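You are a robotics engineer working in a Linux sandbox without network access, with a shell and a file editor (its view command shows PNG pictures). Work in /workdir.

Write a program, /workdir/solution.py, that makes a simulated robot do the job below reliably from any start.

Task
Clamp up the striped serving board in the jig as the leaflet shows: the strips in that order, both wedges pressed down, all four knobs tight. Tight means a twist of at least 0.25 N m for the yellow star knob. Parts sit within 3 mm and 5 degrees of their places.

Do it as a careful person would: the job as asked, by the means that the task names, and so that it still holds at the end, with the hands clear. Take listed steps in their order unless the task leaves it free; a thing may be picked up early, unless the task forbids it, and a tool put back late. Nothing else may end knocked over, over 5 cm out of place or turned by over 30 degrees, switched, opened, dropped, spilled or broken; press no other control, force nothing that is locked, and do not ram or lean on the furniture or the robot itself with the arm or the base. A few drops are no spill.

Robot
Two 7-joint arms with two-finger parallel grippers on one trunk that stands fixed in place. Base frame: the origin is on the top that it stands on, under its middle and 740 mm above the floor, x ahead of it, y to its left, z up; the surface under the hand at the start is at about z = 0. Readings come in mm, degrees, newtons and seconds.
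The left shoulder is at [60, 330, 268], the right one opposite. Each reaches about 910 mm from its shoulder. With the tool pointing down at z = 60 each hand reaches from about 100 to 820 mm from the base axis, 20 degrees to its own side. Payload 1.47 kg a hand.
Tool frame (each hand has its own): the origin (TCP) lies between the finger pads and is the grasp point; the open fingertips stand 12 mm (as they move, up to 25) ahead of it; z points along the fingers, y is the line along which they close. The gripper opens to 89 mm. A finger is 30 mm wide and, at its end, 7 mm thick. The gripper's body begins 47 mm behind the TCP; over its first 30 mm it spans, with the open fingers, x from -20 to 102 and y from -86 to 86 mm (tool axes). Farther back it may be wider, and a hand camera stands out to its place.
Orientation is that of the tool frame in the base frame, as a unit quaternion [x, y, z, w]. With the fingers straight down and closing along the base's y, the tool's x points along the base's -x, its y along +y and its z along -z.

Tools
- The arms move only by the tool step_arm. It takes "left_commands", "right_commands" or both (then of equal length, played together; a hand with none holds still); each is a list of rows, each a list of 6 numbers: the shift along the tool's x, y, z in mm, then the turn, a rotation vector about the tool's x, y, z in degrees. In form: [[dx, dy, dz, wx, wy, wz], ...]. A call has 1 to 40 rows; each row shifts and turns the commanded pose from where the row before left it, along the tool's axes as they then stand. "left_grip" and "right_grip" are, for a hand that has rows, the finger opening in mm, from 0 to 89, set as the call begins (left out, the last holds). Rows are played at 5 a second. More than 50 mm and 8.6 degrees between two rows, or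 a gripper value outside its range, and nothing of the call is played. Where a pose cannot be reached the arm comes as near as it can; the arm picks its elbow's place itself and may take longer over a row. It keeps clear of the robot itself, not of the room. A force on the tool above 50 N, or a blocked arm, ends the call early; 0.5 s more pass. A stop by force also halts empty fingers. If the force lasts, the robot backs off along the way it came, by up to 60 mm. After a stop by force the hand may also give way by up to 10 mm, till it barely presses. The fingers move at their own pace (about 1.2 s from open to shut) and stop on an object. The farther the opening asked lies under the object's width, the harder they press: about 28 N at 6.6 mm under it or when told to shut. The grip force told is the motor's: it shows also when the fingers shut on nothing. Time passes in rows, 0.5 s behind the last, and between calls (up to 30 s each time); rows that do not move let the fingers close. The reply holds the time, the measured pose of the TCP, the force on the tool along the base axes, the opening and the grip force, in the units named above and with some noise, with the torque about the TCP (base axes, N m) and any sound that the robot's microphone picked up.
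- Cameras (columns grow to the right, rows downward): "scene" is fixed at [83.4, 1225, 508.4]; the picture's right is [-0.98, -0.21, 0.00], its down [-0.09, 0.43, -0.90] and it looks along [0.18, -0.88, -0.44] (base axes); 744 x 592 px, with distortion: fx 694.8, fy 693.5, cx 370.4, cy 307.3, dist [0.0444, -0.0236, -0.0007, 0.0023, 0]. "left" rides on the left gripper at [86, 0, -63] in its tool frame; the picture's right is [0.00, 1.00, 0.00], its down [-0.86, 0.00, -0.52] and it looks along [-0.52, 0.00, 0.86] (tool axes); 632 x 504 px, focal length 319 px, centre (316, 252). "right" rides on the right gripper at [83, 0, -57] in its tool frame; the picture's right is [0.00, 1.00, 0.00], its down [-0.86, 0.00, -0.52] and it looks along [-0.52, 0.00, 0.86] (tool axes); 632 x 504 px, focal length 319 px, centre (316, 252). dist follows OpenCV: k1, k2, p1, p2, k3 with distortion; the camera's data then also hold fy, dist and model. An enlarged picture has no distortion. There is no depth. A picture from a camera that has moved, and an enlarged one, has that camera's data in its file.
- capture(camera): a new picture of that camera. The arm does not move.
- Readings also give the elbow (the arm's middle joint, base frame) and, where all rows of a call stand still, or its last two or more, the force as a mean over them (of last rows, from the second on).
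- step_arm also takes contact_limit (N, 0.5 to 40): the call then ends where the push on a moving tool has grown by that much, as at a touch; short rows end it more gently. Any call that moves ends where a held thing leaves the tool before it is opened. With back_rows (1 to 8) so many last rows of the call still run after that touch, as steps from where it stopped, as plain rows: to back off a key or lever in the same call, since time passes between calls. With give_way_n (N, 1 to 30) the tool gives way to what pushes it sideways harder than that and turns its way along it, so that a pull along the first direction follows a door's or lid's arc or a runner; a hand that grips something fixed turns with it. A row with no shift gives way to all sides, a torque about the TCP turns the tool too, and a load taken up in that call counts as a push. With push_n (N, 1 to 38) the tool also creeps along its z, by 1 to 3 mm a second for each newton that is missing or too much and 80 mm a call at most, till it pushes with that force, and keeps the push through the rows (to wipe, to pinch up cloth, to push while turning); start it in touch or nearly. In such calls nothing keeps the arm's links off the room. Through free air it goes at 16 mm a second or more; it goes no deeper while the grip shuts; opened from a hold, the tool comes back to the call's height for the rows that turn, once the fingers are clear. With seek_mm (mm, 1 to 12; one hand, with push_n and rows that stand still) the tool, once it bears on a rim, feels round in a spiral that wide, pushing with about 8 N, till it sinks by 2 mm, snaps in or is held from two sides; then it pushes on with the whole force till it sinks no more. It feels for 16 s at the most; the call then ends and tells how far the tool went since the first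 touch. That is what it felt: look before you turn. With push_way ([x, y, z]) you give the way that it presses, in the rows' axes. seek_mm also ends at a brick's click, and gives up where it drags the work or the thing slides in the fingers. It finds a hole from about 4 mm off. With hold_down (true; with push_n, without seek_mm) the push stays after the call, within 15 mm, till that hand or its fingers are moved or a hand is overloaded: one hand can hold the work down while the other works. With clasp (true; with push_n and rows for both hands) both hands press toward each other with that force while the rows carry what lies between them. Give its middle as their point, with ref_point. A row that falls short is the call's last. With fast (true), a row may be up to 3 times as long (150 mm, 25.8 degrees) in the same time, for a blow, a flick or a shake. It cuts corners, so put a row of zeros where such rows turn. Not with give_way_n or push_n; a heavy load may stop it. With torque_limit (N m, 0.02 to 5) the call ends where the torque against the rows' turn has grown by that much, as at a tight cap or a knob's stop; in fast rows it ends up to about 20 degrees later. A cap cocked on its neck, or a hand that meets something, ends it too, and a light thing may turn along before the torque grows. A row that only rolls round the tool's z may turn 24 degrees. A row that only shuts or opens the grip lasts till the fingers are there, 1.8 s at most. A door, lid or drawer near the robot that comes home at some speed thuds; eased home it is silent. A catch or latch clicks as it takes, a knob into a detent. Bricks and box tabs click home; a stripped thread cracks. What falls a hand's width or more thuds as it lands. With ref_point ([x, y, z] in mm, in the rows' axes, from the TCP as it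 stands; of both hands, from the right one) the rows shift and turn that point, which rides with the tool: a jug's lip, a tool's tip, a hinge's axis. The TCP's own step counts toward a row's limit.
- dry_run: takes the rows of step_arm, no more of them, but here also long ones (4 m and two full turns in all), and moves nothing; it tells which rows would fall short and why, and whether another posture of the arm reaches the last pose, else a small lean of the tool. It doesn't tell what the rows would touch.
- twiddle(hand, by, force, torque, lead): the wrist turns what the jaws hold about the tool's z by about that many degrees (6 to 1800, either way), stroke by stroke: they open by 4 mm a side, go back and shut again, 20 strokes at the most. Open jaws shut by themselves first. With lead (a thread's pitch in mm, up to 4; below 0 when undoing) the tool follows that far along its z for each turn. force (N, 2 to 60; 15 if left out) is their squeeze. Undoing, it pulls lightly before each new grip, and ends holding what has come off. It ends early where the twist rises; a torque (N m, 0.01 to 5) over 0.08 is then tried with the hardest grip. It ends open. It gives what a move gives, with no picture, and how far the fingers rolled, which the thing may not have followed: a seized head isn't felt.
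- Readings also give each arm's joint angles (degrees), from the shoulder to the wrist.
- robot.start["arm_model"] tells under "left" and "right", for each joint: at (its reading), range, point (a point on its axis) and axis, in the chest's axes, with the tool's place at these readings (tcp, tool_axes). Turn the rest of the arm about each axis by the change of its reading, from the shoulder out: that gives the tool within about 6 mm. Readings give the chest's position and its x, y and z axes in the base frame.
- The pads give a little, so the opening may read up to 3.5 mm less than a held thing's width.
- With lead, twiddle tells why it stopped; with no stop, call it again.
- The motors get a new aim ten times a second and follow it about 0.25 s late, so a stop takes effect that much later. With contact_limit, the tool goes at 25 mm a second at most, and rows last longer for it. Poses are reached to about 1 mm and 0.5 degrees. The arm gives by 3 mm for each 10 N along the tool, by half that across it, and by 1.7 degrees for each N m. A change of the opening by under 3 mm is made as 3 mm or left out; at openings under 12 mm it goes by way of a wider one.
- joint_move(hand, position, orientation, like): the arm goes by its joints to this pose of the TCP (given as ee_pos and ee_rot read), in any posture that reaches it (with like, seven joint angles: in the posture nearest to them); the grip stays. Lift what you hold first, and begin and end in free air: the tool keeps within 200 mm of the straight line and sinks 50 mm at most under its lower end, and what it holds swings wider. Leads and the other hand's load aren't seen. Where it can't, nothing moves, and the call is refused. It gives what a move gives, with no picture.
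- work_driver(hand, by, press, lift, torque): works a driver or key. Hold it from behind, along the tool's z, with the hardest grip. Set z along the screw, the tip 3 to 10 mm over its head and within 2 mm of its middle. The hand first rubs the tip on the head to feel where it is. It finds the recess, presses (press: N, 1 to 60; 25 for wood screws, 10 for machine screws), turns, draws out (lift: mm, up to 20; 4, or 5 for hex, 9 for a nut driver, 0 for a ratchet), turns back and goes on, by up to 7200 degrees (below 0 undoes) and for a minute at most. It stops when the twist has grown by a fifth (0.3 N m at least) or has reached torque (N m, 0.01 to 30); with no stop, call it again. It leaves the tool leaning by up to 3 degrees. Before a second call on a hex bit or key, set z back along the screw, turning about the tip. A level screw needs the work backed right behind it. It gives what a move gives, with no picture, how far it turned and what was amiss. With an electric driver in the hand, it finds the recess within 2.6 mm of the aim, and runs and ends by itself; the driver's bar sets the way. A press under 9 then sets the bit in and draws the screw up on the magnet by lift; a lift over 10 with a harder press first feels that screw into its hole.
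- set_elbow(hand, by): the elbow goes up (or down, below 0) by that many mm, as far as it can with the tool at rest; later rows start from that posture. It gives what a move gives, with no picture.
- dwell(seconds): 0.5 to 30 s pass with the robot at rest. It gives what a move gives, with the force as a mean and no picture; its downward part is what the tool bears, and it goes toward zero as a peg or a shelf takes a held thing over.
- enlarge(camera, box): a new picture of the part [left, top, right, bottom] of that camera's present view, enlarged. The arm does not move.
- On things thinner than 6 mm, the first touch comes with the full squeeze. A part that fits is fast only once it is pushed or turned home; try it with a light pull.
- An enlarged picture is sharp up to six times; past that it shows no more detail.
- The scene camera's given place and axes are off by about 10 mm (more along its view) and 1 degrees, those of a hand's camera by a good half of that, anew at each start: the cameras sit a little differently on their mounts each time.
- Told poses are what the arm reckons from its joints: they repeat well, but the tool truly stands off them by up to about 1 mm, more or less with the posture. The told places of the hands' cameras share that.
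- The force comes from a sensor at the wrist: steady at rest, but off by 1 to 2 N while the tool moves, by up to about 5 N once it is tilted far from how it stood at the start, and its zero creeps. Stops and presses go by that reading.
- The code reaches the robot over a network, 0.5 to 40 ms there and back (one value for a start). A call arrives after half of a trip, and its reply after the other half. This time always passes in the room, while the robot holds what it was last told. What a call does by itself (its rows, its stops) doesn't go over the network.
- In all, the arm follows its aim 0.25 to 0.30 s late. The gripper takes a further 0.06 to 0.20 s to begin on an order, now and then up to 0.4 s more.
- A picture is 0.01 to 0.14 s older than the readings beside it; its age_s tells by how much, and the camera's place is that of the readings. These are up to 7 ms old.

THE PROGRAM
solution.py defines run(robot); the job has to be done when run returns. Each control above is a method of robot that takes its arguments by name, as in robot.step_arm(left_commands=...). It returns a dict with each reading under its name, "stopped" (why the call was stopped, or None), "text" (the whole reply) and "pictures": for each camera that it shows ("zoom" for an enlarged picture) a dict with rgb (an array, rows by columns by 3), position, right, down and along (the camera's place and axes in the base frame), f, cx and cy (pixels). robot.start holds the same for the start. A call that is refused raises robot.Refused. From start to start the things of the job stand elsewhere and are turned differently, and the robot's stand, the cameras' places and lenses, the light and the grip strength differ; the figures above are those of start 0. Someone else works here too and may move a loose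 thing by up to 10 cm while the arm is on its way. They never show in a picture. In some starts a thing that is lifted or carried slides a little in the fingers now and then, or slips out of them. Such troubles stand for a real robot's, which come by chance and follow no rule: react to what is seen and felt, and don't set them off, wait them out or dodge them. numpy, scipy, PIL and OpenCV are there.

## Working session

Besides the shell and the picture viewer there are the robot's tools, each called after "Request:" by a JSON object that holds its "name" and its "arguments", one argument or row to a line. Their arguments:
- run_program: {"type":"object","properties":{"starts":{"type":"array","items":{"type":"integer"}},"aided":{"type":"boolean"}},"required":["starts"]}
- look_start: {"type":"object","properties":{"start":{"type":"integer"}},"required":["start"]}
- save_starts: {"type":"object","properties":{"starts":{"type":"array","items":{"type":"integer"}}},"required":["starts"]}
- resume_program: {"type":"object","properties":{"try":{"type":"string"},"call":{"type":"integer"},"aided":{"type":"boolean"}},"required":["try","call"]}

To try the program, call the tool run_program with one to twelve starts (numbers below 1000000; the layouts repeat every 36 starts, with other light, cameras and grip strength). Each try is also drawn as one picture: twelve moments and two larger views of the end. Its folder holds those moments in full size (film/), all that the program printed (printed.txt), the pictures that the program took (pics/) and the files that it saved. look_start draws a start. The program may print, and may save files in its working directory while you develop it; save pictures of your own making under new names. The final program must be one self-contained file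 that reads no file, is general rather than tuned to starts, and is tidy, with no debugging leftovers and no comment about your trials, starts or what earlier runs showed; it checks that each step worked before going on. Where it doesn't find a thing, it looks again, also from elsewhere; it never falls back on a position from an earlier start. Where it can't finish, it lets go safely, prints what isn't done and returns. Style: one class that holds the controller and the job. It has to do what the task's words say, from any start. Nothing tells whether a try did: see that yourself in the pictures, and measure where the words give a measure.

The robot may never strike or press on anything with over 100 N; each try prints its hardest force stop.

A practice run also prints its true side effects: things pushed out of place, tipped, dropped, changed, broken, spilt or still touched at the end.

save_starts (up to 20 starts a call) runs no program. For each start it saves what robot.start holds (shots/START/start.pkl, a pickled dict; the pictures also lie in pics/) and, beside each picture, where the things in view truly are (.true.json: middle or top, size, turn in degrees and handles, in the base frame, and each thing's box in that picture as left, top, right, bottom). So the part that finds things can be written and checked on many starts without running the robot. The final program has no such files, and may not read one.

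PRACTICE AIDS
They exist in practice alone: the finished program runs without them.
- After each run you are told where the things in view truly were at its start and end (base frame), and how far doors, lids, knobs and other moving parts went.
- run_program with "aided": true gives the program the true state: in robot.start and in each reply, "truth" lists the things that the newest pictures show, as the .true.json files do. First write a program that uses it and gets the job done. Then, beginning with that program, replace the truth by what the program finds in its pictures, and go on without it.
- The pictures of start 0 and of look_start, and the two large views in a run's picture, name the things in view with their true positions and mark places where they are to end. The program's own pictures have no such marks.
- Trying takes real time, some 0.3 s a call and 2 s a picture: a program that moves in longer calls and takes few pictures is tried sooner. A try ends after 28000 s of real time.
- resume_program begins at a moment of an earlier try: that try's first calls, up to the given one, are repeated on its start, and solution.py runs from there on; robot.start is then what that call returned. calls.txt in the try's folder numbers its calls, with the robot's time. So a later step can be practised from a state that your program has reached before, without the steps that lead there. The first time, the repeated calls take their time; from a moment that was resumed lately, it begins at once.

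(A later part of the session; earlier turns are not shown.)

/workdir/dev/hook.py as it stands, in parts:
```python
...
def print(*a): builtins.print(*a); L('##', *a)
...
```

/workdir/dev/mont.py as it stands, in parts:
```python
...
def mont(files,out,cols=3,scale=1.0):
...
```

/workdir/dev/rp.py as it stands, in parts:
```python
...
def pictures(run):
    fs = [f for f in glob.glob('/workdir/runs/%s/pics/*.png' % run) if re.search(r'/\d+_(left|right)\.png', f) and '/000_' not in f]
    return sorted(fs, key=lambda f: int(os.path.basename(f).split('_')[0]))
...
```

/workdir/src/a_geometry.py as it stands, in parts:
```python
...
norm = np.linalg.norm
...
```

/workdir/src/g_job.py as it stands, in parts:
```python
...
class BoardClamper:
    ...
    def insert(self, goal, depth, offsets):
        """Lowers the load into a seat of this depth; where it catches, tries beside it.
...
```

Request:
{"name": "run_program", "arguments": {
  "starts": [127,128,150,151,152,153,154,155,156,157,158,159],
  "aided": false
}}

```text
start 127: the program ran to its end; ended at 2277 s after 1204 calls; force stops 1, the hardest at 50 N; side effects: none; picture: runs/052_start127/film.png
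truly, at the start (base frame, mm): clamping jig middle [387.0, 50.0, 40.0], turned -90.0 degrees; cherry strip middle [370.0, 350.0, 13.0], turned -4.0 degrees; narrow maple strip middle [317.0, -152.0, 13.0], turned -1.0 degrees; walnut strip middle [349.0, 230.0, 13.0], turned 0.0 degrees; wide maple strip middle [309.0, 409.0, 13.0], turned 0.0 degrees; walnut strip middle [480.0, 517.0, 13.0], turned -6.0 degrees; narrow maple strip middle [356.0, 296.0, 13.0], turned -3.0 degrees; cherry strip middle [358.0, -199.0, 13.0], turned 2.0 degrees; pressure bar middle [441.0, -262.0, 22.0], turned 3.0 degrees; wedge middle [146.0, -263.0, 7.0], turned 107.0 degrees; oak clamping bar middle [317.0, -484.0, 9.0], turned -83.0 degrees; wedge middle [140.0, 192.0, 7.0], turned -100.0 degrees; oak clamping bar middle [507.0, -354.0, 9.0], turned -109.0 degrees; yellow star knob middle [189.0, 311.0, 11.0], turned -131.0 degrees; yellow star knob middle [203.0, 78.0, 11.0], turned -105.0 degrees; yellow star knob middle [120.0, 137.0, 11.0], turned 16.0 degrees
truly, at the end (base frame, mm): clamping jig middle [388.0, 50.0, 40.0], turned -90.0 degrees; cherry strip middle [353.0, 49.0, 41.0], turned 90.0 degrees; narrow maple strip middle [372.0, 49.0, 41.0], turned -90.0 degrees; walnut strip middle [388.0, 49.0, 40.0], turned 90.0 degrees; wide maple strip middle [411.0, 51.0, 40.0], turned -90.0 degrees; walnut strip middle [434.0, 50.0, 40.0], turned 90.0 degrees; narrow maple strip middle [450.0, 50.0, 40.0], turned 90.0 degrees; cherry strip middle [469.0, 51.0, 40.0], turned 90.0 degrees; pressure bar middle [331.0, 50.0, 50.0], turned 90.0 degrees; wedge middle [309.0, 99.0, 59.0], turned -90.0 degrees; oak clamping bar middle [388.0, -46.0, 62.0], turned -90.0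 degrees; wedge middle [310.0, 0.0, 59.0], turned -90.0 degrees; oak clamping bar middle [388.0, 148.0, 62.0], turned -90.0 degrees; yellow star knob middle [497.0, -46.0, 82.0], turned -23.0 degrees; yellow star knob middle [279.0, 146.0, 82.0], turned 22.0 degrees; yellow star knob middle [495.0, 148.0, 82.0], turned 128.0 degrees
Laying strip 2: the narrow maple strip isn't in its place.
Laying strip 2: the part slipped out of the fingers.

start 128: the program ran to its end; ended at 2418 s after 1297 calls; force stops 0; side effects: none; picture: runs/052_start128/film.png
truly, at the start (base frame, mm): clamping jig middle [429.0, 248.0, 40.0], turned -8.0 degrees; cherry strip middle [405.0, 624.0, 13.0], turned -179.0 degrees; narrow maple strip middle [451.0, 71.0, 13.0], turned 4.0 degrees; walnut strip middle [379.0, 456.0, 13.0], turned 4.0 degrees; wide maple strip middle [429.0, 779.0, 13.0], turned -176.0 degrees; walnut strip middle [262.0, 685.0, 13.0], turned 8.0 degrees; narrow maple strip middle [427.0, 552.0, 13.0], turned -6.0 degrees; cherry strip middle [351.0, -12.0, 13.0], turned 2.0 degrees; pressure bar middle [418.0, -63.0, 22.0], turned 1.0 degrees; wedge middle [166.0, -2.0, 7.0], turned 126.0 degrees; oak clamping bar middle [312.0, -125.0, 9.0], turned -95.0 degrees; wedge middle [205.0, 363.0, 7.0], turned -123.0 degrees; oak clamping bar middle [268.0, -225.0, 9.0], turned 79.0 degrees; yellow star knob middle [178.0, 440.0, 11.0], turned 57.0 degrees; yellow star knob middle [126.0, 521.0, 11.0], turned 61.0 degrees; yellow star knob middle [191.0, 284.0, 11.0], turned -175.0 degrees
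truly, at the end (base frame, mm): clamping jig middle [430.0, 248.0, 40.0], turned -8.0 degrees; cherry strip middle [440.0, 329.0, 40.0], turned -8.0 degrees; narrow maple strip middle [427.0, 233.0, 40.0], turned 172.0 degrees; walnut strip middle [431.0, 248.0, 40.0], turned -8.0 degrees; wide maple strip middle [432.0, 271.0, 40.0], turned -8.0 degrees; walnut strip middle [436.0, 294.0, 40.0], turned 172.0 degrees; narrow maple strip middle [439.0, 310.0, 40.0], turned 172.0 degrees; cherry strip middle [425.0, 214.0, 40.0], turned 172.0 degrees; pressure bar middle [422.0, 192.0, 50.0], turned -8.0 degrees; wedge middle [370.0, 178.0, 59.0], turned -8.0 degrees; oak clamping bar middle [333.0, 262.0, 62.0], turned 171.0 degrees; wedge middle [468.0, 164.0, 59.0], turned -8.0 degrees; oak clamping bar middle [525.0, 234.0, 62.0], turned 172.0 degrees; yellow star knob middle [510.0, 127.0, 82.0], turned 156.0 degrees; yellow star knob middle [349.0, 369.0, 82.0], turned 57.0 degrees; yellow star knob middle [541.0, 341.0, 82.0], turned 13.0 degrees
Setting a wedge: the wedge doesn't go in.

start 150: the program ran to its end; ended at 2047 s after 1060 calls; force stops 0; side effects: none; picture: runs/052_start150/film.png
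truly, at the start (base frame, mm): clamping jig middle [387.0, -150.0, 40.0], turned -90.0 degrees; cherry strip middle [446.0, 321.0, 13.0], turned -162.0 degrees; narrow maple strip middle [399.0, -353.0, 13.0], turned 8.0 degrees; walnut strip middle [398.0, 51.0, 13.0], turned 5.0 degrees; wide maple strip middle [429.0, 188.0, 13.0], turned 0.0 degrees; walnut strip middle [123.0, 134.0, 13.0], turned 97.0 degrees; narrow maple strip middle [384.0, 127.0, 13.0], turned -4.0 degrees; cherry strip middle [327.0, -405.0, 13.0], turned 0.0 degrees; pressure bar middle [523.0, -452.0, 22.0], turned -177.0 degrees; wedge middle [139.0, -204.0, 7.0], turned 56.0 degrees; oak clamping bar middle [366.0, -686.0, 9.0], turned -91.0 degrees; wedge middle [215.0, -162.0, 7.0], turned 0.0 degrees; oak clamping bar middle [291.0, -568.0, 9.0], turned -102.0 degrees; yellow star knob middle [176.0, -62.0, 11.0], turned 139.0 degrees; yellow star knob middle [83.0, -74.0, 11.0], turned 163.0 degrees; yellow star knob middle [213.0, 73.0, 11.0], turned -93.0 degrees
truly, at the end (base frame, mm): clamping jig middle [387.0, -149.0, 40.0], turned -90.0 degrees; cherry strip middle [352.0, -151.0, 41.0], turned 90.0 degrees; narrow maple strip middle [371.0, -148.0, 41.0], turned -90.0 degrees; walnut strip middle [387.0, -149.0, 40.0], turned -90.0 degrees; wide maple strip middle [410.0, -148.0, 40.0], turned 90.0 degrees; walnut strip middle [433.0, -148.0, 40.0], turned -90.0 degrees; narrow maple strip middle [449.0, -148.0, 40.0], turned 90.0 degrees; cherry strip middle [468.0, -148.0, 40.0], turned -90.0 degrees; pressure bar middle [330.0, -149.0, 50.0], turned 90.0 degrees; wedge middle [309.0, -98.0, 59.0], turned -90.0 degrees; oak clamping bar middle [387.0, -52.0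, 62.0], turned 90.0 degrees; wedge middle [309.0, -199.0, 59.0], turned -90.0 degrees; oak clamping bar middle [388.0, -246.0, 62.0], turned -90.0 degrees; yellow star knob middle [495.0, -52.0, 82.0], turned -145.0 degrees; yellow star knob middle [279.0, -246.0, 82.0], turned -26.0 degrees; yellow star knob middle [279.0, -52.0, 82.0], turned 37.0 degrees

start 151: the program ran to its end; ended at 4243 s after 2377 calls; force stops 0; side effects: none; picture: runs/052_start151/film.png
truly, at the start (base frame, mm): clamping jig middle [435.0, 141.0, 40.0], turned 178.0 degrees; cherry strip middle [365.0, 503.0, 13.0], turned -3.0 degrees; narrow maple strip middle [370.0, -10.0, 13.0], turned 0.0 degrees; walnut strip middle [400.0, 407.0, 13.0], turned -2.0 degrees; wide maple strip middle [344.0, 562.0, 13.0], turned -5.0 degrees; walnut strip middle [236.0, 670.0, 13.0], turned 22.0 degrees; narrow maple strip middle [388.0, 454.0, 13.0], turned -2.0 degrees; cherry strip middle [356.0, -58.0, 13.0], turned 3.0 degrees; pressure bar middle [402.0, -124.0, 22.0], turned 1.0 degrees; wedge middle [325.0, 349.0, 7.0], turned -114.0 degrees; oak clamping bar middle [326.0, -178.0, 9.0], turned -86.0 degrees; wedge middle [128.0, 229.0, 7.0], turned -152.0 degrees; oak clamping bar middle [364.0, -272.0, 9.0], turned 106.0 degrees; yellow star knob middle [187.0, 452.0, 11.0], turned -128.0 degrees; yellow star knob middle [118.0, 111.0, 11.0], turned 11.0 degrees; yellow star knob middle [224.0, 295.0, 11.0], turned -50.0 degrees
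truly, at the end (base frame, mm): clamping jig middle [436.0, 141.0, 40.0], turned 178.0 degrees; cherry strip middle [438.0, 176.0, 40.0], turned -2.0 degrees; narrow maple strip middle [436.0, 157.0, 40.0], turned -2.0 degrees; walnut strip middle [436.0, 141.0, 40.0], turned -2.0 degrees; wide maple strip middle [435.0, 118.0, 40.0], turned -2.0 degrees; walnut strip middle [435.0, 95.0, 40.0], turned -2.0 degrees; narrow maple strip middle [433.0, 79.0, 40.0], turned -2.0 degrees; cherry strip middle [434.0, 60.0, 40.0], turned -2.0 degrees; pressure bar middle [438.0, 198.0, 50.0], turned -2.0 degrees; wedge middle [489.0, 217.0, 59.0], turned 178.0 degrees; oak clamping bar middle [534.0, 137.0, 62.0], turned -3.0 degrees; wedge middle [390.0, 221.0, 59.0], turned 178.0 degrees; oak clamping bar middle [340.0, 144.0, 62.0], turned 178.0 degrees; yellow star knob middle [335.0, 37.0, 82.0], turned -38.0 degrees; yellow star knob middle [528.0, 29.0, 82.0], turned -142.0 degrees; yellow star knob middle [343.0, 253.0, 82.0], turned -94.0 degrees
Laying strip 4: the wide maple strip isn't where it was seen.
Looking from elsewhere: there is no way there.
Looking from elsewhere: there is no way there.
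Looking from elsewhere: there is no way there.
Looking from elsewhere: there is no way there.
Laying strip 4: the wide maple strip couldn't be brought to the jig.
Laying strip 4: the wide maple strip isn't where it was seen.
Looking from elsewhere: there is no way there.
Laying strip 4: the wide maple strip couldn't be brought to the jig.
Looking from elsewhere: there is no way there.
Laying strip 4: the wide maple strip isn't where it was seen.
Laying strip 6: the narrow maple strip isn't where it was seen.

start 152: the program ran to its end; ended at 2373 s after 1300 calls; force stops 0; side effects: none; picture: runs/052_start152/film.png
truly, at the start (base frame, mm): clamping jig middle [438.0, 166.0, 40.0], turned -94.0 degrees; cherry strip middle [367.0, 646.0, 13.0], turned -170.0 degrees; narrow maple strip middle [370.0, -60.0, 13.0], turned 0.0 degrees; walnut strip middle [439.0, 456.0, 13.0], turned 176.0 degrees; wide maple strip middle [370.0, 526.0, 13.0], turned -2.0 degrees; walnut strip middle [365.0, 586.0, 13.0], turned -1.0 degrees; narrow maple strip middle [400.0, 379.0, 13.0], turned -5.0 degrees; cherry strip middle [436.0, -109.0, 13.0], turned 178.0 degrees; pressure bar middle [355.0, -159.0, 22.0], turned 4.0 degrees; wedge middle [233.0, 130.0, 7.0], turned 78.0 degrees; oak clamping bar middle [346.0, -213.0, 9.0], turned -89.0 degrees; wedge middle [228.0, -46.0, 7.0], turned -45.0 degrees; oak clamping bar middle [397.0, -358.0, 9.0], turned 36.0 degrees; yellow star knob middle [269.0, 449.0, 11.0], turned -146.0 degrees; yellow star knob middle [153.0, 207.0, 11.0], turned 120.0 degrees; yellow star knob middle [193.0, 278.0, 11.0], turned -26.0 degrees
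truly, at the end (base frame, mm): clamping jig middle [438.0, 166.0, 40.0], turned -94.0 degrees; cherry strip middle [403.0, 168.0, 41.0], turned 86.0 degrees; narrow maple strip middle [500.0, 163.0, 40.0], turned 86.0 degrees; walnut strip middle [484.0, 163.0, 40.0], turned 86.0 degrees; wide maple strip middle [461.0, 165.0, 40.0], turned -94.0 degrees; walnut strip middle [438.0, 166.0, 40.0], turned 86.0 degrees; narrow maple strip middle [422.0, 166.0, 40.0], turned -94.0 degrees; cherry strip middle [519.0, 161.0, 40.0], turned 86.0 degrees; pressure bar middle [381.0, 170.0, 50.0], turned -94.0 degrees; wedge middle [357.0, 121.0, 59.0], turned -94.0 degrees; oak clamping bar middle [444.0, 263.0, 62.0], turned 86.0 degrees; wedge middle [363.0, 222.0, 59.0], turned -94.0 degrees; oak clamping bar middle [432.0, 70.0, 62.0], turned 86.0 degrees; yellow star knob middle [324.0, 76.0, 82.0], turned -120.0 degrees; yellow star knob middle [552.0, 255.0, 82.0], turned 9.0 degrees; yellow star knob middle [539.0, 62.0, 82.0], turned 165.0 degrees
Laying strip 6: the narrow maple strip has moved along its length.

start 153: the program ran to its end; ended at 2027 s after 1109 calls; force stops 0; side effects: none; picture: runs/052_start153/film.png
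truly, at the start (base frame, mm): clamping jig middle [387.0, -50.0, 40.0], turned -90.0 degrees; cherry strip middle [329.0, 255.0, 13.0], turned 4.0 degrees; narrow maple strip middle [417.0, -265.0, 13.0], turned -3.0 degrees; walnut strip middle [358.0, 160.0, 13.0], turned -1.0 degrees; wide maple strip middle [346.0, 321.0, 13.0], turned -5.0 degrees; walnut strip middle [490.0, 446.0, 13.0], turned -150.0 degrees; narrow maple strip middle [343.0, 204.0, 13.0], turned 3.0 degrees; cherry strip middle [255.0, -588.0, 13.0], turned 172.0 degrees; pressure bar middle [328.0, -343.0, 22.0], turned -176.0 degrees; wedge middle [110.0, -192.0, 7.0], turned 61.0 degrees; oak clamping bar middle [447.0, -410.0, 9.0], turned -90.0 degrees; wedge middle [153.0, -64.0, 7.0], turned -103.0 degrees; oak clamping bar middle [195.0, -505.0, 9.0], turned -79.0 degrees; yellow star knob middle [77.0, 61.0, 11.0], turned 70.0 degrees; yellow star knob middle [165.0, 141.0, 11.0], turned 128.0 degrees; yellow star knob middle [177.0, 50.0, 11.0], turned 21.0 degrees
truly, at the end (base frame, mm): clamping jig middle [387.0, -50.0, 40.0], turned -90.0 degrees; cherry strip middle [468.0, -49.0, 40.0], turned -90.0 degrees; narrow maple strip middle [449.0, -49.0, 40.0], turned 90.0 degrees; walnut strip middle [387.0, -50.0, 40.0], turned -90.0 degrees; wide maple strip middle [410.0, -51.0, 40.0], turned -90.0 degrees; walnut strip middle [433.0, -50.0, 40.0], turned 90.0 degrees; narrow maple strip middle [371.0, -51.0, 40.0], turned -90.0 degrees; cherry strip middle [352.0, -50.0, 40.0], turned 90.0 degrees; pressure bar middle [330.0, -48.0, 50.0], turned -90.0 degrees; oak clamping bar middle [388.0, 47.0, 62.0], turned -90.0 degrees; wedge middle [309.0, -100.0, 59.0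], turned -90.0 degrees; oak clamping bar middle [387.0, -146.0, 62.0], turned -90.0 degrees; yellow star knob middle [279.0, -147.0, 82.0], turned 88.0 degrees; yellow star knob middle [495.0, 47.0, 82.0], turned -179.0 degrees; yellow star knob middle [495.0, -147.0, 82.0], turned 147.0 degrees
Laying strip 3: the walnut strip isn't where it was seen.
Laying an oak bar: the part slipped out of the fingers.

start 154: the program ran to its end; ended at 2245 s after 1216 calls; force stops 0; side effects: none; picture: runs/052_start154/film.png
truly, at the start (base frame, mm): clamping jig middle [387.0, 50.0, 40.0], turned -90.0 degrees; cherry strip middle [318.0, 577.0, 13.0], turned 5.0 degrees; narrow maple strip middle [385.0, -152.0, 13.0], turned -5.0 degrees; walnut strip middle [458.0, 232.0, 13.0], turned 2.0 degrees; wide maple strip middle [392.0, 393.0, 13.0], turned -6.0 degrees; walnut strip middle [320.0, 468.0, 13.0], turned 171.0 degrees; narrow maple strip middle [507.0, 315.0, 13.0], turned -168.0 degrees; cherry strip middle [348.0, -207.0, 13.0], turned 1.0 degrees; pressure bar middle [383.0, -266.0, 22.0], turned 2.0 degrees; wedge middle [172.0, 127.0, 7.0], turned 168.0 degrees; oak clamping bar middle [321.0, -325.0, 9.0], turned -89.0 degrees; wedge middle [130.0, -42.0, 7.0], turned 115.0 degrees; oak clamping bar middle [484.0, -457.0, 9.0], turned -109.0 degrees; yellow star knob middle [131.0, 221.0, 11.0], turned -62.0 degrees; yellow star knob middle [256.0, 267.0, 11.0], turned -62.0 degrees; yellow star knob middle [77.0, 66.0, 11.0], turned -99.0 degrees
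truly, at the end (base frame, mm): clamping jig middle [388.0, 50.0, 40.0], turned -90.0 degrees; cherry strip middle [353.0, 49.0, 40.0], turned 90.0 degrees; narrow maple strip middle [450.0, 50.0, 40.0], turned -90.0 degrees; walnut strip middle [434.0, 50.0, 40.0], turned -90.0 degrees; wide maple strip middle [411.0, 49.0, 40.0], turned 90.0 degrees; walnut strip middle [388.0, 50.0, 40.0], turned 90.0 degrees; narrow maple strip middle [372.0, 49.0, 40.0], turned 90.0 degrees; cherry strip middle [469.0, 50.0, 40.0], turned -90.0 degrees; pressure bar middle [331.0, 50.0, 50.0], turned -90.0 degrees; wedge middle [310.0, -1.0, 59.0], turned -90.0 degrees; oak clamping bar middle [388.0, -47.0, 62.0], turned -90.0 degrees; wedge middle [310.0, 100.0, 59.0], turned -90.0 degrees; oak clamping bar middle [388.0, 147.0, 62.0], turned -90.0 degrees; yellow star knob middle [496.0, -47.0, 82.0], turned -179.0 degrees; yellow star knob middle [496.0, 147.0, 82.0], turned -110.0 degrees; yellow star knob middle [280.0, -47.0, 82.0], turned 157.0 degrees
Laying strip 5: the part slipped out of the fingers.
Laying strip 6: the narrow maple strip isn't where it was seen.

start 155: the program ran to its end; ended at 1939 s after 1104 calls; force stops 0; side effects: none; picture: runs/052_start155/film.png
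truly, at the start (base frame, mm): clamping jig middle [417.0, -13.0, 40.0], turned -171.0 degrees; cherry strip middle [370.0, 260.0, 13.0], turned 0.0 degrees; narrow maple strip middle [377.0, -255.0, 13.0], turned -4.0 degrees; walnut strip middle [432.0, 191.0, 13.0], turned -14.0 degrees; wide maple strip middle [462.0, 311.0, 13.0], turned 3.0 degrees; walnut strip middle [207.0, 438.0, 13.0], turned -163.0 degrees; narrow maple strip middle [98.0, 218.0, 13.0], turned 5.0 degrees; cherry strip middle [364.0, -300.0, 13.0], turned 0.0 degrees; pressure bar middle [408.0, -342.0, 22.0], turned 2.0 degrees; wedge middle [192.0, -52.0, 7.0], turned 7.0 degrees; oak clamping bar middle [372.0, -399.0, 9.0], turned -89.0 degrees; wedge middle [107.0, -131.0, 7.0], turned 98.0 degrees; oak clamping bar middle [376.0, -539.0, 9.0], turned -142.0 degrees; yellow star knob middle [202.0, 138.0, 11.0], turned -150.0 degrees; yellow star knob middle [162.0, 50.0, 11.0], turned -37.0 degrees; yellow star knob middle [178.0, -324.0, 11.0], turned 165.0 degrees
truly, at the end (base frame, mm): clamping jig middle [416.0, -12.0, 40.0], turned -171.0 degrees; cherry strip middle [430.0, -92.0, 40.0], turned 9.0 degrees; narrow maple strip middle [426.0, -73.0, 40.0], turned 9.0 degrees; walnut strip middle [424.0, -57.0, 40.0], turned -171.0 degrees; wide maple strip middle [420.0, -35.0, 40.0], turned 9.0 degrees; walnut strip middle [415.0, -12.0, 40.0], turned -171.0 degrees; narrow maple strip middle [414.0, 4.0, 40.0], turned 9.0 degrees; cherry strip middle [411.0, 23.0, 40.0], turned 9.0 degrees; pressure bar middle [406.0, 44.0, 50.0], turned -171.0 degrees; wedge middle [355.0, 57.0, 59.0], turned -171.0 degrees; oak clamping bar middle [321.0, -27.0, 62.0], turned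 9.0 degrees; wedge middle [454.0, 73.0, 59.0], turned -171.0 degrees; oak clamping bar middle [513.0, 4.0, 62.0], turned 9.0 degrees; yellow star knob middle [495.0, 110.0, 82.0], turned 54.0 degrees; yellow star knob middle [529.0, -103.0, 82.0], turned 62.0 degrees; yellow star knob middle [338.0, -134.0, 82.0], turned 118.0 degrees
Laying strip 7: the part slipped out of the fingers.

start 156: the program ran to its end; ended at 2671 s after 1424 calls; force stops 0; side effects: none; picture: runs/052_start156/film.png
truly, at the start (base frame, mm): clamping jig middle [387.0, 150.0, 40.0], turned -90.0 degrees; cherry strip middle [370.0, 460.0, 13.0], turned 0.0 degrees; narrow maple strip middle [448.0, -56.0, 13.0], turned 3.0 degrees; walnut strip middle [333.0, 336.0, 13.0], turned 4.0 degrees; wide maple strip middle [373.0, 525.0, 13.0], turned -7.0 degrees; walnut strip middle [404.0, 654.0, 13.0], turned 179.0 degrees; narrow maple strip middle [294.0, 384.0, 13.0], turned 177.0 degrees; cherry strip middle [365.0, -104.0, 13.0], turned 1.0 degrees; pressure bar middle [380.0, -164.0, 22.0], turned 7.0 degrees; wedge middle [186.0, -159.0, 7.0], turned -34.0 degrees; oak clamping bar middle [391.0, -224.0, 9.0], turned -92.0 degrees; wedge middle [153.0, -32.0, 7.0], turned 21.0 degrees; oak clamping bar middle [444.0, -364.0, 9.0], turned 46.0 degrees; yellow star knob middle [214.0, 162.0, 11.0], turned -98.0 degrees; yellow star knob middle [180.0, 241.0, 11.0], turned -96.0 degrees; yellow star knob middle [141.0, 87.0, 11.0], turned 20.0 degrees
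truly, at the end (base frame, mm): clamping jig middle [388.0, 150.0, 40.0], turned -90.0 degrees; cherry strip middle [353.0, 150.0, 41.0], turned 90.0 degrees; narrow maple strip middle [450.0, 150.0, 40.0], turned -90.0 degrees; walnut strip middle [388.0, 149.0, 40.0], turned 90.0 degrees; wide maple strip middle [411.0, 149.0, 40.0], turned -90.0 degrees; walnut strip middle [434.0, 149.0, 40.0], turned 90.0 degrees; narrow maple strip middle [372.0, 150.0, 40.0], turned 90.0 degrees; cherry strip middle [469.0, 150.0, 40.0], turned -90.0 degrees; pressure bar middle [331.0, 150.0, 50.0], turned 90.0 degrees; wedge middle [310.0, 99.0, 59.0], turned -90.0 degrees; oak clamping bar middle [389.0, 53.0, 62.0], turned 89.0 degrees; wedge middle [310.0, 199.0, 59.0], turned -90.0 degrees; oak clamping bar middle [389.0, 247.0, 62.0], turned -91.0 degrees; yellow star knob middle [496.0, 246.0, 82.0], turned 16.0 degrees; yellow star knob middle [280.0, 53.0, 82.0], turned 151.0 degrees; yellow star knob middle [496.0, 52.0, 82.0], turned 126.0 degrees
Laying strip 4: the fingers met something.
Laying strip 7: the cherry strip doesn't go in.

start 157: the program ran to its end; ended at 1921 s after 1022 calls; force stops 0; side effects: none; picture: runs/052_start157/film.png
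truly, at the start (base frame, mm): clamping jig middle [412.0, -157.0, 40.0], turned 176.0 degrees; cherry strip middle [370.0, 160.0, 13.0], turned 0.0 degrees; narrow maple strip middle [405.0, -334.0, 13.0], turned -5.0 degrees; walnut strip middle [133.0, 77.0, 13.0], turned -89.0 degrees; wide maple strip middle [251.0, 347.0, 13.0], turned 9.0 degrees; walnut strip middle [376.0, 283.0, 13.0], turned -3.0 degrees; narrow maple strip middle [378.0, 91.0, 13.0], turned -171.0 degrees; cherry strip middle [300.0, -398.0, 13.0], turned -1.0 degrees; pressure bar middle [515.0, -623.0, 22.0], turned 4.0 degrees; wedge middle [77.0, -94.0, 7.0], turned 55.0 degrees; oak clamping bar middle [313.0, -458.0, 9.0], turned -83.0 degrees; wedge middle [73.0, -175.0, 7.0], turned -77.0 degrees; oak clamping bar middle [370.0, -533.0, 9.0], turned -93.0 degrees; yellow star knob middle [395.0, 222.0, 11.0], turned 14.0 degrees; yellow star knob middle [198.0, 146.0, 11.0], turned -57.0 degrees; yellow star knob middle [194.0, 25.0, 11.0], turned 74.0 degrees
truly, at the end (base frame, mm): clamping jig middle [412.0, -157.0, 40.0], turned 176.0 degrees; cherry strip middle [406.0, -238.0, 40.0], turned 176.0 degrees; narrow maple strip middle [413.0, -141.0, 40.0], turned -4.0 degrees; walnut strip middle [410.0, -203.0, 40.0], turned 176.0 degrees; wide maple strip middle [410.0, -180.0, 40.0], turned -4.0 degrees; walnut strip middle [413.0, -157.0, 40.0], turned -4.0 degrees; narrow maple strip middle [408.0, -219.0, 40.0], turned 176.0 degrees; cherry strip middle [414.0, -122.0, 40.0], turned -4.0 degrees; pressure bar middle [417.0, -100.0, 50.0], turned -4.0 degrees; wedge middle [467.0, -83.0, 59.0], turned 176.0 degrees; oak clamping bar middle [314.0, -151.0, 62.0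], turned -4.0 degrees; wedge middle [368.0, -75.0, 59.0], turned 176.0 degrees; oak clamping bar middle [509.0, -163.0, 62.0], turned -4.0 degrees; yellow star knob middle [501.0, -272.0, 82.0], turned -35.0 degrees; yellow star knob middle [516.0, -56.0, 82.0], turned 27.0 degrees; yellow star knob middle [323.0, -42.0, 82.0], turned 99.0 degrees
Laying strip 1: the cherry strip isn't where it was seen.

start 158: the program ran to its end; ended at 1909 s after 1040 calls; force stops 0; side effects: none; picture: runs/052_start158/film.png
truly, at the start (base frame, mm): clamping jig middle [430.0, -75.0, 40.0], turned -179.0 degrees; cherry strip middle [383.0, 259.0, 13.0], turned 2.0 degrees; narrow maple strip middle [397.0, -240.0, 13.0], turned -3.0 degrees; walnut strip middle [358.0, 139.0, 13.0], turned 0.0 degrees; wide maple strip middle [347.0, 309.0, 13.0], turned 1.0 degrees; walnut strip middle [386.0, 386.0, 13.0], turned -168.0 degrees; narrow maple strip middle [492.0, 191.0, 13.0], turned 0.0 degrees; cherry strip middle [362.0, -306.0, 13.0], turned 1.0 degrees; pressure bar middle [412.0, -358.0, 22.0], turned 1.0 degrees; wedge middle [84.0, -156.0, 7.0], turned 63.0 degrees; oak clamping bar middle [375.0, -404.0, 9.0], turned -90.0 degrees; wedge middle [139.0, 54.0, 7.0], turned -150.0 degrees; oak clamping bar middle [398.0, -547.0, 9.0], turned -142.0 degrees; yellow star knob middle [210.0, -71.0, 11.0], turned 172.0 degrees; yellow star knob middle [205.0, 5.0, 11.0], turned -112.0 degrees; yellow star knob middle [102.0, -37.0, 11.0], turned 126.0 degrees
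truly, at the end (base frame, mm): clamping jig middle [431.0, -75.0, 40.0], turned -180.0 degrees; cherry strip middle [431.0, -40.0, 41.0], turned -180.0 degrees; narrow maple strip middle [432.0, -59.0, 41.0], turned 0.0 degrees; walnut strip middle [432.0, -121.0, 40.0], turned 0.0 degrees; wide maple strip middle [432.0, -98.0, 40.0], turned -180.0 degrees; walnut strip middle [431.0, -75.0, 41.0], turned 0.0 degrees; narrow maple strip middle [433.0, -137.0, 40.0], turned 0.0 degrees; cherry strip middle [432.0, -156.0, 40.0], turned 0.0 degrees; pressure bar middle [431.0, -18.0, 50.0], turned -180.0 degrees; wedge middle [481.0, 4.0, 59.0], turned -180.0 degrees; oak clamping bar middle [335.0, -75.0, 62.0], turned 0.0 degrees; wedge middle [381.0, 3.0, 59.0], turned -180.0 degrees; oak clamping bar middle [528.0, -75.0, 62.0], turned 180.0 degrees; yellow star knob middle [529.0, -182.0, 82.0], turned 165.0 degrees; yellow star knob middle [335.0, -183.0, 82.0], turned -60.0 degrees; yellow star knob middle [527.0, 34.0, 82.0], turned -147.0 degrees

start 159: the program ran to its end; ended at 2477 s after 1248 calls; force stops 0; side effects: none; picture: runs/052_start159/film.png
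truly, at the start (base frame, mm): clamping jig middle [387.0, -250.0, 40.0], turned -90.0 degrees; cherry strip middle [352.0, 55.0, 13.0], turned -3.0 degrees; narrow maple strip middle [446.0, -464.0, 13.0], turned -2.0 degrees; walnut strip middle [361.0, -60.0, 13.0], turned -6.0 degrees; wide maple strip middle [382.0, 125.0, 13.0], turned -3.0 degrees; walnut strip middle [465.0, 238.0, 13.0], turned -154.0 degrees; narrow maple strip middle [372.0, -12.0, 13.0], turned 1.0 degrees; cherry strip middle [358.0, -516.0, 13.0], turned 2.0 degrees; pressure bar middle [361.0, -570.0, 22.0], turned 1.0 degrees; oak clamping bar middle [429.0, -622.0, 9.0], turned -94.0 degrees; wedge middle [466.0, -767.0, 7.0], turned -92.0 degrees; oak clamping bar middle [370.0, -675.0, 9.0], turned -90.0 degrees; yellow star knob middle [144.0, -517.0, 11.0], turned 155.0 degrees; yellow star knob middle [197.0, -219.0, 11.0], turned -139.0 degrees; serving board leaflet middle [667.0, -149.0, 133.0], turned -79.0 degrees
truly, at the end (base frame, mm): clamping jig middle [388.0, -250.0, 40.0], turned -90.0 degrees; cherry strip middle [469.0, -249.0, 40.0], turned 90.0 degrees; narrow maple strip middle [372.0, -250.0, 40.0], turned -90.0 degrees; walnut strip middle [434.0, -250.0, 40.0], turned -90.0 degrees; wide maple strip middle [411.0, -251.0, 40.0], turned -90.0 degrees; walnut strip middle [388.0, -249.0, 40.0], turned 90.0 degrees; narrow maple strip middle [450.0, -249.0, 40.0], turned -90.0 degrees; cherry strip middle [353.0, -249.0, 40.0], turned -90.0 degrees; pressure bar middle [331.0, -250.0, 50.0], turned 90.0 degrees; wedge middle [310.0, -300.0, 59.0], turned -90.0 degrees; oak clamping bar middle [387.0, -346.0, 62.0], turned -90.0 degrees; wedge middle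 [310.0, -199.0, 59.0], turned -90.0 degrees; oak clamping bar middle [387.0, -152.0, 62.0], turned 90.0 degrees; yellow star knob middle [496.0, -347.0, 82.0], turned 131.0 degrees; yellow star knob middle [496.0, -153.0, 82.0], turned 17.0 degrees; yellow star knob middle [280.0, -346.0, 82.0], turned 45.0 degrees
```

```bash
cd /workdir
ls runs | tail -14; ls runs/052_start153 runs/052_start153/film; tail -5 runs/052_start153/calls.txt | cut -c1-400; cat dev/mont.py
```

```text
044_start130
044_start131
052_start127
052_start128
052_start150
052_start151
052_start152
052_start153
052_start154
052_start155
052_start156
052_start157
052_start158
052_start159
runs/052_start153:
calls.txt
film
film.png
pics
printed.txt
solution.py

runs/052_start153/film:
00_0s.png
01_48s.png
02_108s.png
03_183s.png
04_288s.png
05_443s.png
06_713s.png
07_878s.png
08_1081s.png
09_1336s.png
10_1649s.png
11_2027s.png
1105 2020.5 s joint_move
1106 2022.2 s joint_move
1107 2024.5 s joint_move
1108 2026.0 s joint_move
1109 2027.1 s step_arm
import sys,pickle
from PIL import Image, ImageDraw
def mont(files,out,cols=3,scale=1.0):
    ims=[]
    for f in files:
        im=Image.fromarray(pickle.load(open(f,'rb'))['rgb']) if f.endswith('.pkl') else Image.open(f).convert('RGB')
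        im=im.resize((int(632*scale),int(504*scale)),Image.LANCZOS)
        ImageDraw.Draw(im).text((4,4),f.split('/')[-1],fill=(255,0,255)); ims.append(im)
    w,h=ims[0].size
    W=Image.new('RGB',(w*min(cols,len(ims)),h*((len(ims)+cols-1)//cols)))
    for i,im in enumerate(ims): W.paste(im,((i%cols)*w,(i//cols)*h))
    W.save(out,quality=92)
if __name__=='__main__': mont(sys.argv[4:],sys.argv[1],int(sys.argv[2]),float(sys.argv[3]))
```

View /workdir/runs/052_start153/film.png

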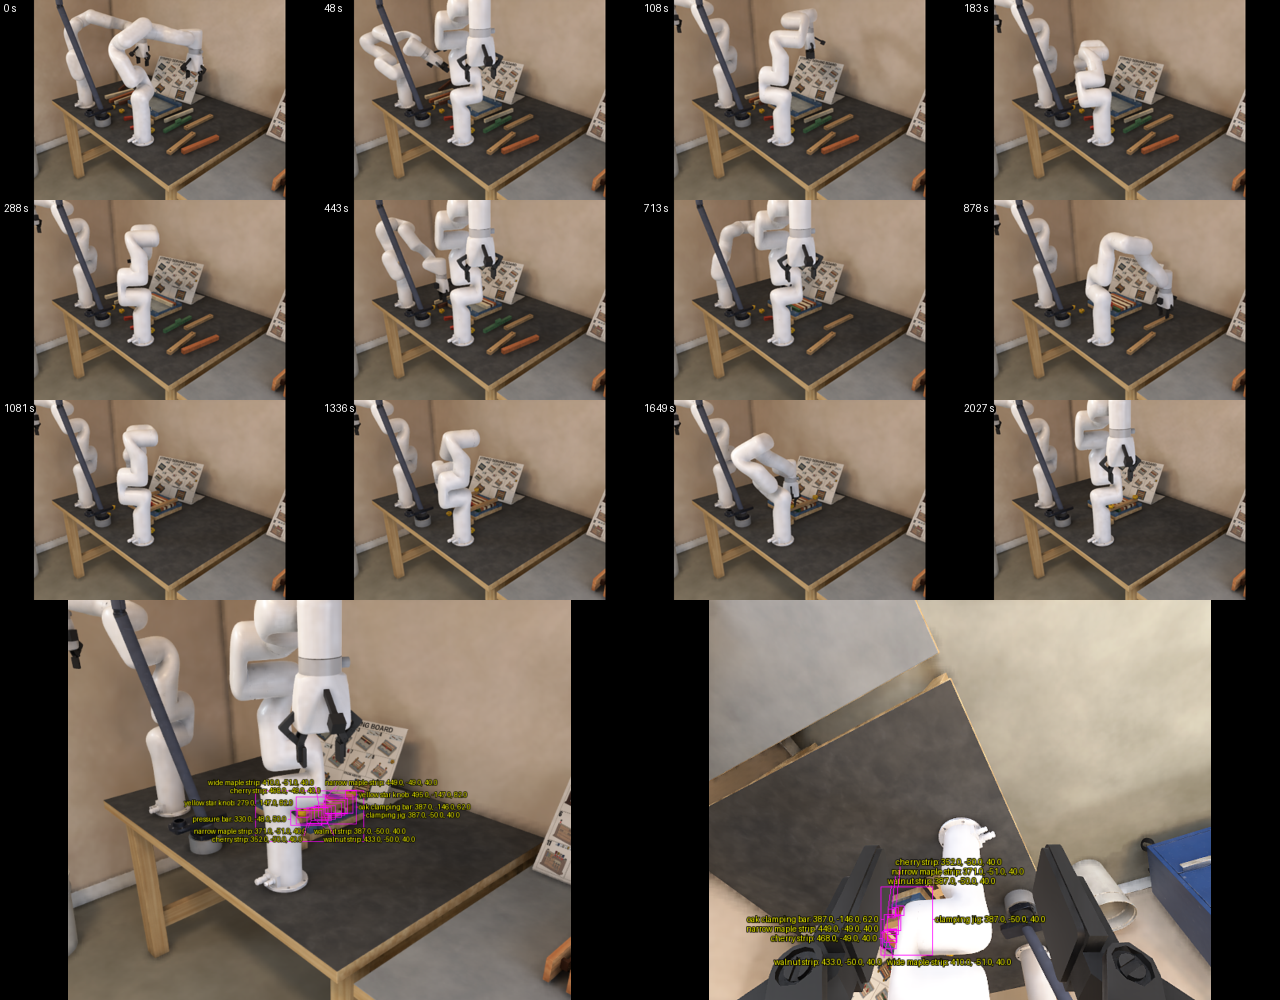

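```bash
cd /workdir && python3 - <<'E'
import sys; sys.path.insert(0,'dev')
from rp import pictures
from mont import mont
S=[127,128,150,151,152,153,154,155,156,157,158,159]
for k in range(3):
    fs=[f for s in S[4*k:4*k+4] for f in pictures('052_start%d'%s)[-4:]]
    mont(fs,'/tmp/end%d.png'%k,4,0.62)
E
cat > /tmp/chk.py <<'E'
import numpy as np
# name, x, y, z, yaw as told at the end
D={
127:"J 388 50 40 -90;C 353 49 41 90;N 372 49 41 -90;W 388 49 40 90;M 411 51 40 -90;W 434 50 40 90;N 450 50 40 90;C 469 51 40 90;P 331 50 50 90;E 309 99 59 -90;O 388 -46 62 -90;E 310 0 59 -90;O 388 148 62 -90;K 497 -46 82 0;K 279 146 82 0;K 495 148 82 0",
128:"J 430 248 40 -8;C 440 329 40 -8;N 427 233 40 172;W 431 248 40 -8;M 432 271 40 -8;W 436 294 40 172;N 439 310 40 172;C 425 214 40 172;P 422 192 50 -8;E 370 178 59 -8;O 333 262 62 171;E 468 164 59 -8;O 525 234 62 172;K 510 127 82 0;K 349 369 82 0;K 541 341 82 0",
150:"J 387 -149 40 -90;C 352 -151 41 90;N 371 -148 41 -90;W 387 -149 40 -90;M 410 -148 40 90;W 433 -148 40 -90;N 449 -148 40 90;C 468 -148 40 -90;P 330 -149 50 90;E 309 -98 59 -90;O 387 -52 62 90;E 309 -199 59 -90;O 388 -246 62 -90;K 495 -52 82 0;K 279 -246 82 0;K 279 -52 82 0",
151:"J 436 141 40 178;C 438 176 40 -2;N 436 157 40 -2;W 436 141 40 -2;M 435 118 40 -2;W 435 95 40 -2;N 433 79 40 -2;C 434 60 40 -2;P 438 198 50 -2;E 489 217 59 178;O 534 137 62 -3;E 390 221 59 178;O 340 144 62 178;K 335 37 82 0;K 528 29 82 0;K 343 253 82 0",
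152:"J 438 166 40 -94;C 403 168 41 86;N 500 163 40 86;W 484 163 40 86;M 461 165 40 -94;W 438 166 40 86;N 422 166 40 -94;C 519 161 40 86;P 381 170 50 -94;E 357 121 59 -94;O 444 263 62 86;E 363 222 59 -94;O 432 70 62 86;K 324 76 82 0;K 552 255 82 0;K 539 62 82 0",
153:"J 387 -50 40 -90;C 468 -49 40 -90;N 449 -49 40 90;W 387 -50 40 -90;M 410 -51 40 -90;W 433 -50 40 90;N 371 -51 40 -90;C 352 -50 40 90;P 330 -48 50 -90;O 388 47 62 -90;E 309 -100 59 -90;O 387 -146 62 -90;K 279 -147 82 0;K 495 47 82 0;K 495 -147 82 0",
154:"J 388 50 40 -90;C 353 49 40 90;N 450 50 40 -90;W 434 50 40 -90;M 411 49 40 90;W 388 50 40 90;N 372 49 40 90;C 469 50 40 -90;P 331 50 50 -90;E 310 -1 59 -90;O 388 -47 62 -90;E 310 100 59 -90;O 388 147 62 -90;K 496 -47 82 0;K 496 147 82 0;K 280 -47 82 0",
155:"J 416 -12 40 -171;C 430 -92 40 9;N 426 -73 40 9;W 424 -57 40 -171;M 420 -35 40 9;W 415 -12 40 -171;N 414 4 40 9;C 411 23 40 9;P 406 44 50 -171;E 355 57 59 -171;O 321 -27 62 9;E 454 73 59 -171;O 513 4 62 9;K 495 110 82 0;K 529 -103 82 0;K 338 -134 82 0",
156:"J 388 150 40 -90;C 353 150 41 90;N 450 150 40 -90;W 388 149 40 90;M 411 149 40 -90;W 434 149 40 90;N 372 150 40 90;C 469 150 40 -90;P 331 150 50 90;E 310 99 59 -90;O 389 53 62 89;E 310 199 59 -90;O 389 247 62 -91;K 496 246 82 0;K 280 53 82 0;K 496 52 82 0",
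157:"J 412 -157 40 176;C 406 -238 40 176;N 413 -141 40 -4;W 410 -203 40 176;M 410 -180 40 -4;W 413 -157 40 -4;N 408 -219 40 176;C 414 -122 40 -4;P 417 -100 50 -4;E 467 -83 59 176;O 314 -151 62 -4;E 368 -75 59 176;O 509 -163 62 -4;K 501 -272 82 0;K 516 -56 82 0;K 323 -42 82 0",
158:"J 431 -75 40 -180;C 431 -40 41 -180;N 432 -59 41 0;W 432 -121 40 0;M 432 -98 40 -180;W 431 -75 41 0;N 433 -137 40 0;C 432 -156 40 0;P 431 -18 50 -180;E 481 4 59 -180;O 335 -75 62 0;E 381 3 59 -180;O 528 -75 62 180;K 529 -182 82 0;K 335 -183 82 0;K 527 34 82 0",
159:"J 388 -250 40 -90;C 469 -249 40 90;N 372 -250 40 -90;W 434 -250 40 -90;M 411 -251 40 -90;W 388 -249 40 90;N 450 -249 40 -90;C 353 -249 40 -90;P 331 -250 50 90;E 310 -300 59 -90;O 387 -346 62 -90;E 310 -199 59 -90;O 387 -152 62 90;K 496 -347 82 0;K 496 -153 82 0;K 280 -346 82 0"}
G={'C':[(0,81,40.5),(0,-35,40.5)],'N':[(0,62,40.5),(0,-16,40.5)],'W':[(0,46,40.5),(0,0,40.5)],'M':[(0,23,40.5)],'P':[(0,-57,50)],'E':[(x,-78.5,58.5) for x in(-50,50)],'O':[(x,0,62) for x in(-96,96)],'K':[(x,y,82) for x in(-96,96) for y in(-108,108)]}
for s,t in D.items():
    R=[(r.split()[0],np.array(r.split()[1:],float)) for r in t.split(';')]; j=R[0][1]; a=np.radians(j[3]); rot=np.array([[np.cos(a),np.sin(a)],[-np.sin(a),np.cos(a)]])
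    E=[];used=set();ang=0
    for n,v in R[1:]:
        p=np.r_[rot@(v[:2]-j[:2]),v[2]]; d=[np.linalg.norm(p-g) for g in G[n]]; E.append((round(min(d),1),n)); used.add((n,int(np.argmin(d))))
        m=360 if n=='E' else 180
        if n!='K': ang=max(ang,abs((v[3]-j[3]+m/2)%m-m/2))
    print(s,'parts',len(E),'places',len(used),'worst',sorted(E)[-2:],'angle',ang,'unlisted',[(n,g[:2]) for n in G for k,g in enumerate(G[n]) if (n,k) not in used])
E
python3 /tmp/chk.py | sed 's/np.float64//g'
```

```text
127 parts 15 places 15 worst [((2.0), 'O'), ((2.2), 'K')] angle 0 unlisted [('K', (96, -108))]
128 parts 15 places 15 worst [((1.6), 'C'), ((2.0), 'O')] angle 1.0 unlisted [('K', (-96, -108))]
150 parts 15 places 15 worst [((1.4), 'O'), ((2.1), 'C')] angle 0 unlisted [('K', (96, 108))]
151 parts 15 places 15 worst [((1.4), 'K'), ((2.2), 'O')] angle 1.0 unlisted [('K', (-96, -108))]
152 parts 15 places 15 worst [((1.4), 'O'), ((1.8), 'K')] angle 0 unlisted [('K', (-96, -108))]
153 parts 14 places 14 worst [((1.4), 'O'), ((2.0), 'P')] angle 0 unlisted [('E', (-50, -78.5)), ('K', (-96, -108))]
154 parts 15 places 15 worst [((1.1), 'N'), ((1.2), 'E')] angle 0 unlisted [('K', (-96, -108))]
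155 parts 15 places 15 worst [((1.4), 'K'), ((2.4), 'O')] angle 0 unlisted [('K', (96, -108))]
156 parts 15 places 15 worst [((1.4), 'O'), ((2.0), 'K')] angle 1.0 unlisted [('K', (-96, -108))]
157 parts 15 places 15 worst [((1.4), 'O'), ((2.3), 'O')] angle 0 unlisted [('K', (96, 108))]
158 parts 15 places 15 worst [((2.1), 'N'), ((2.2), 'K')] angle 0 unlisted [('K', (96, -108))]
159 parts 15 places 15 worst [((1.2), 'E'), ((2.2), 'O')] angle 0 unlisted [('K', (-96, -108))]
```

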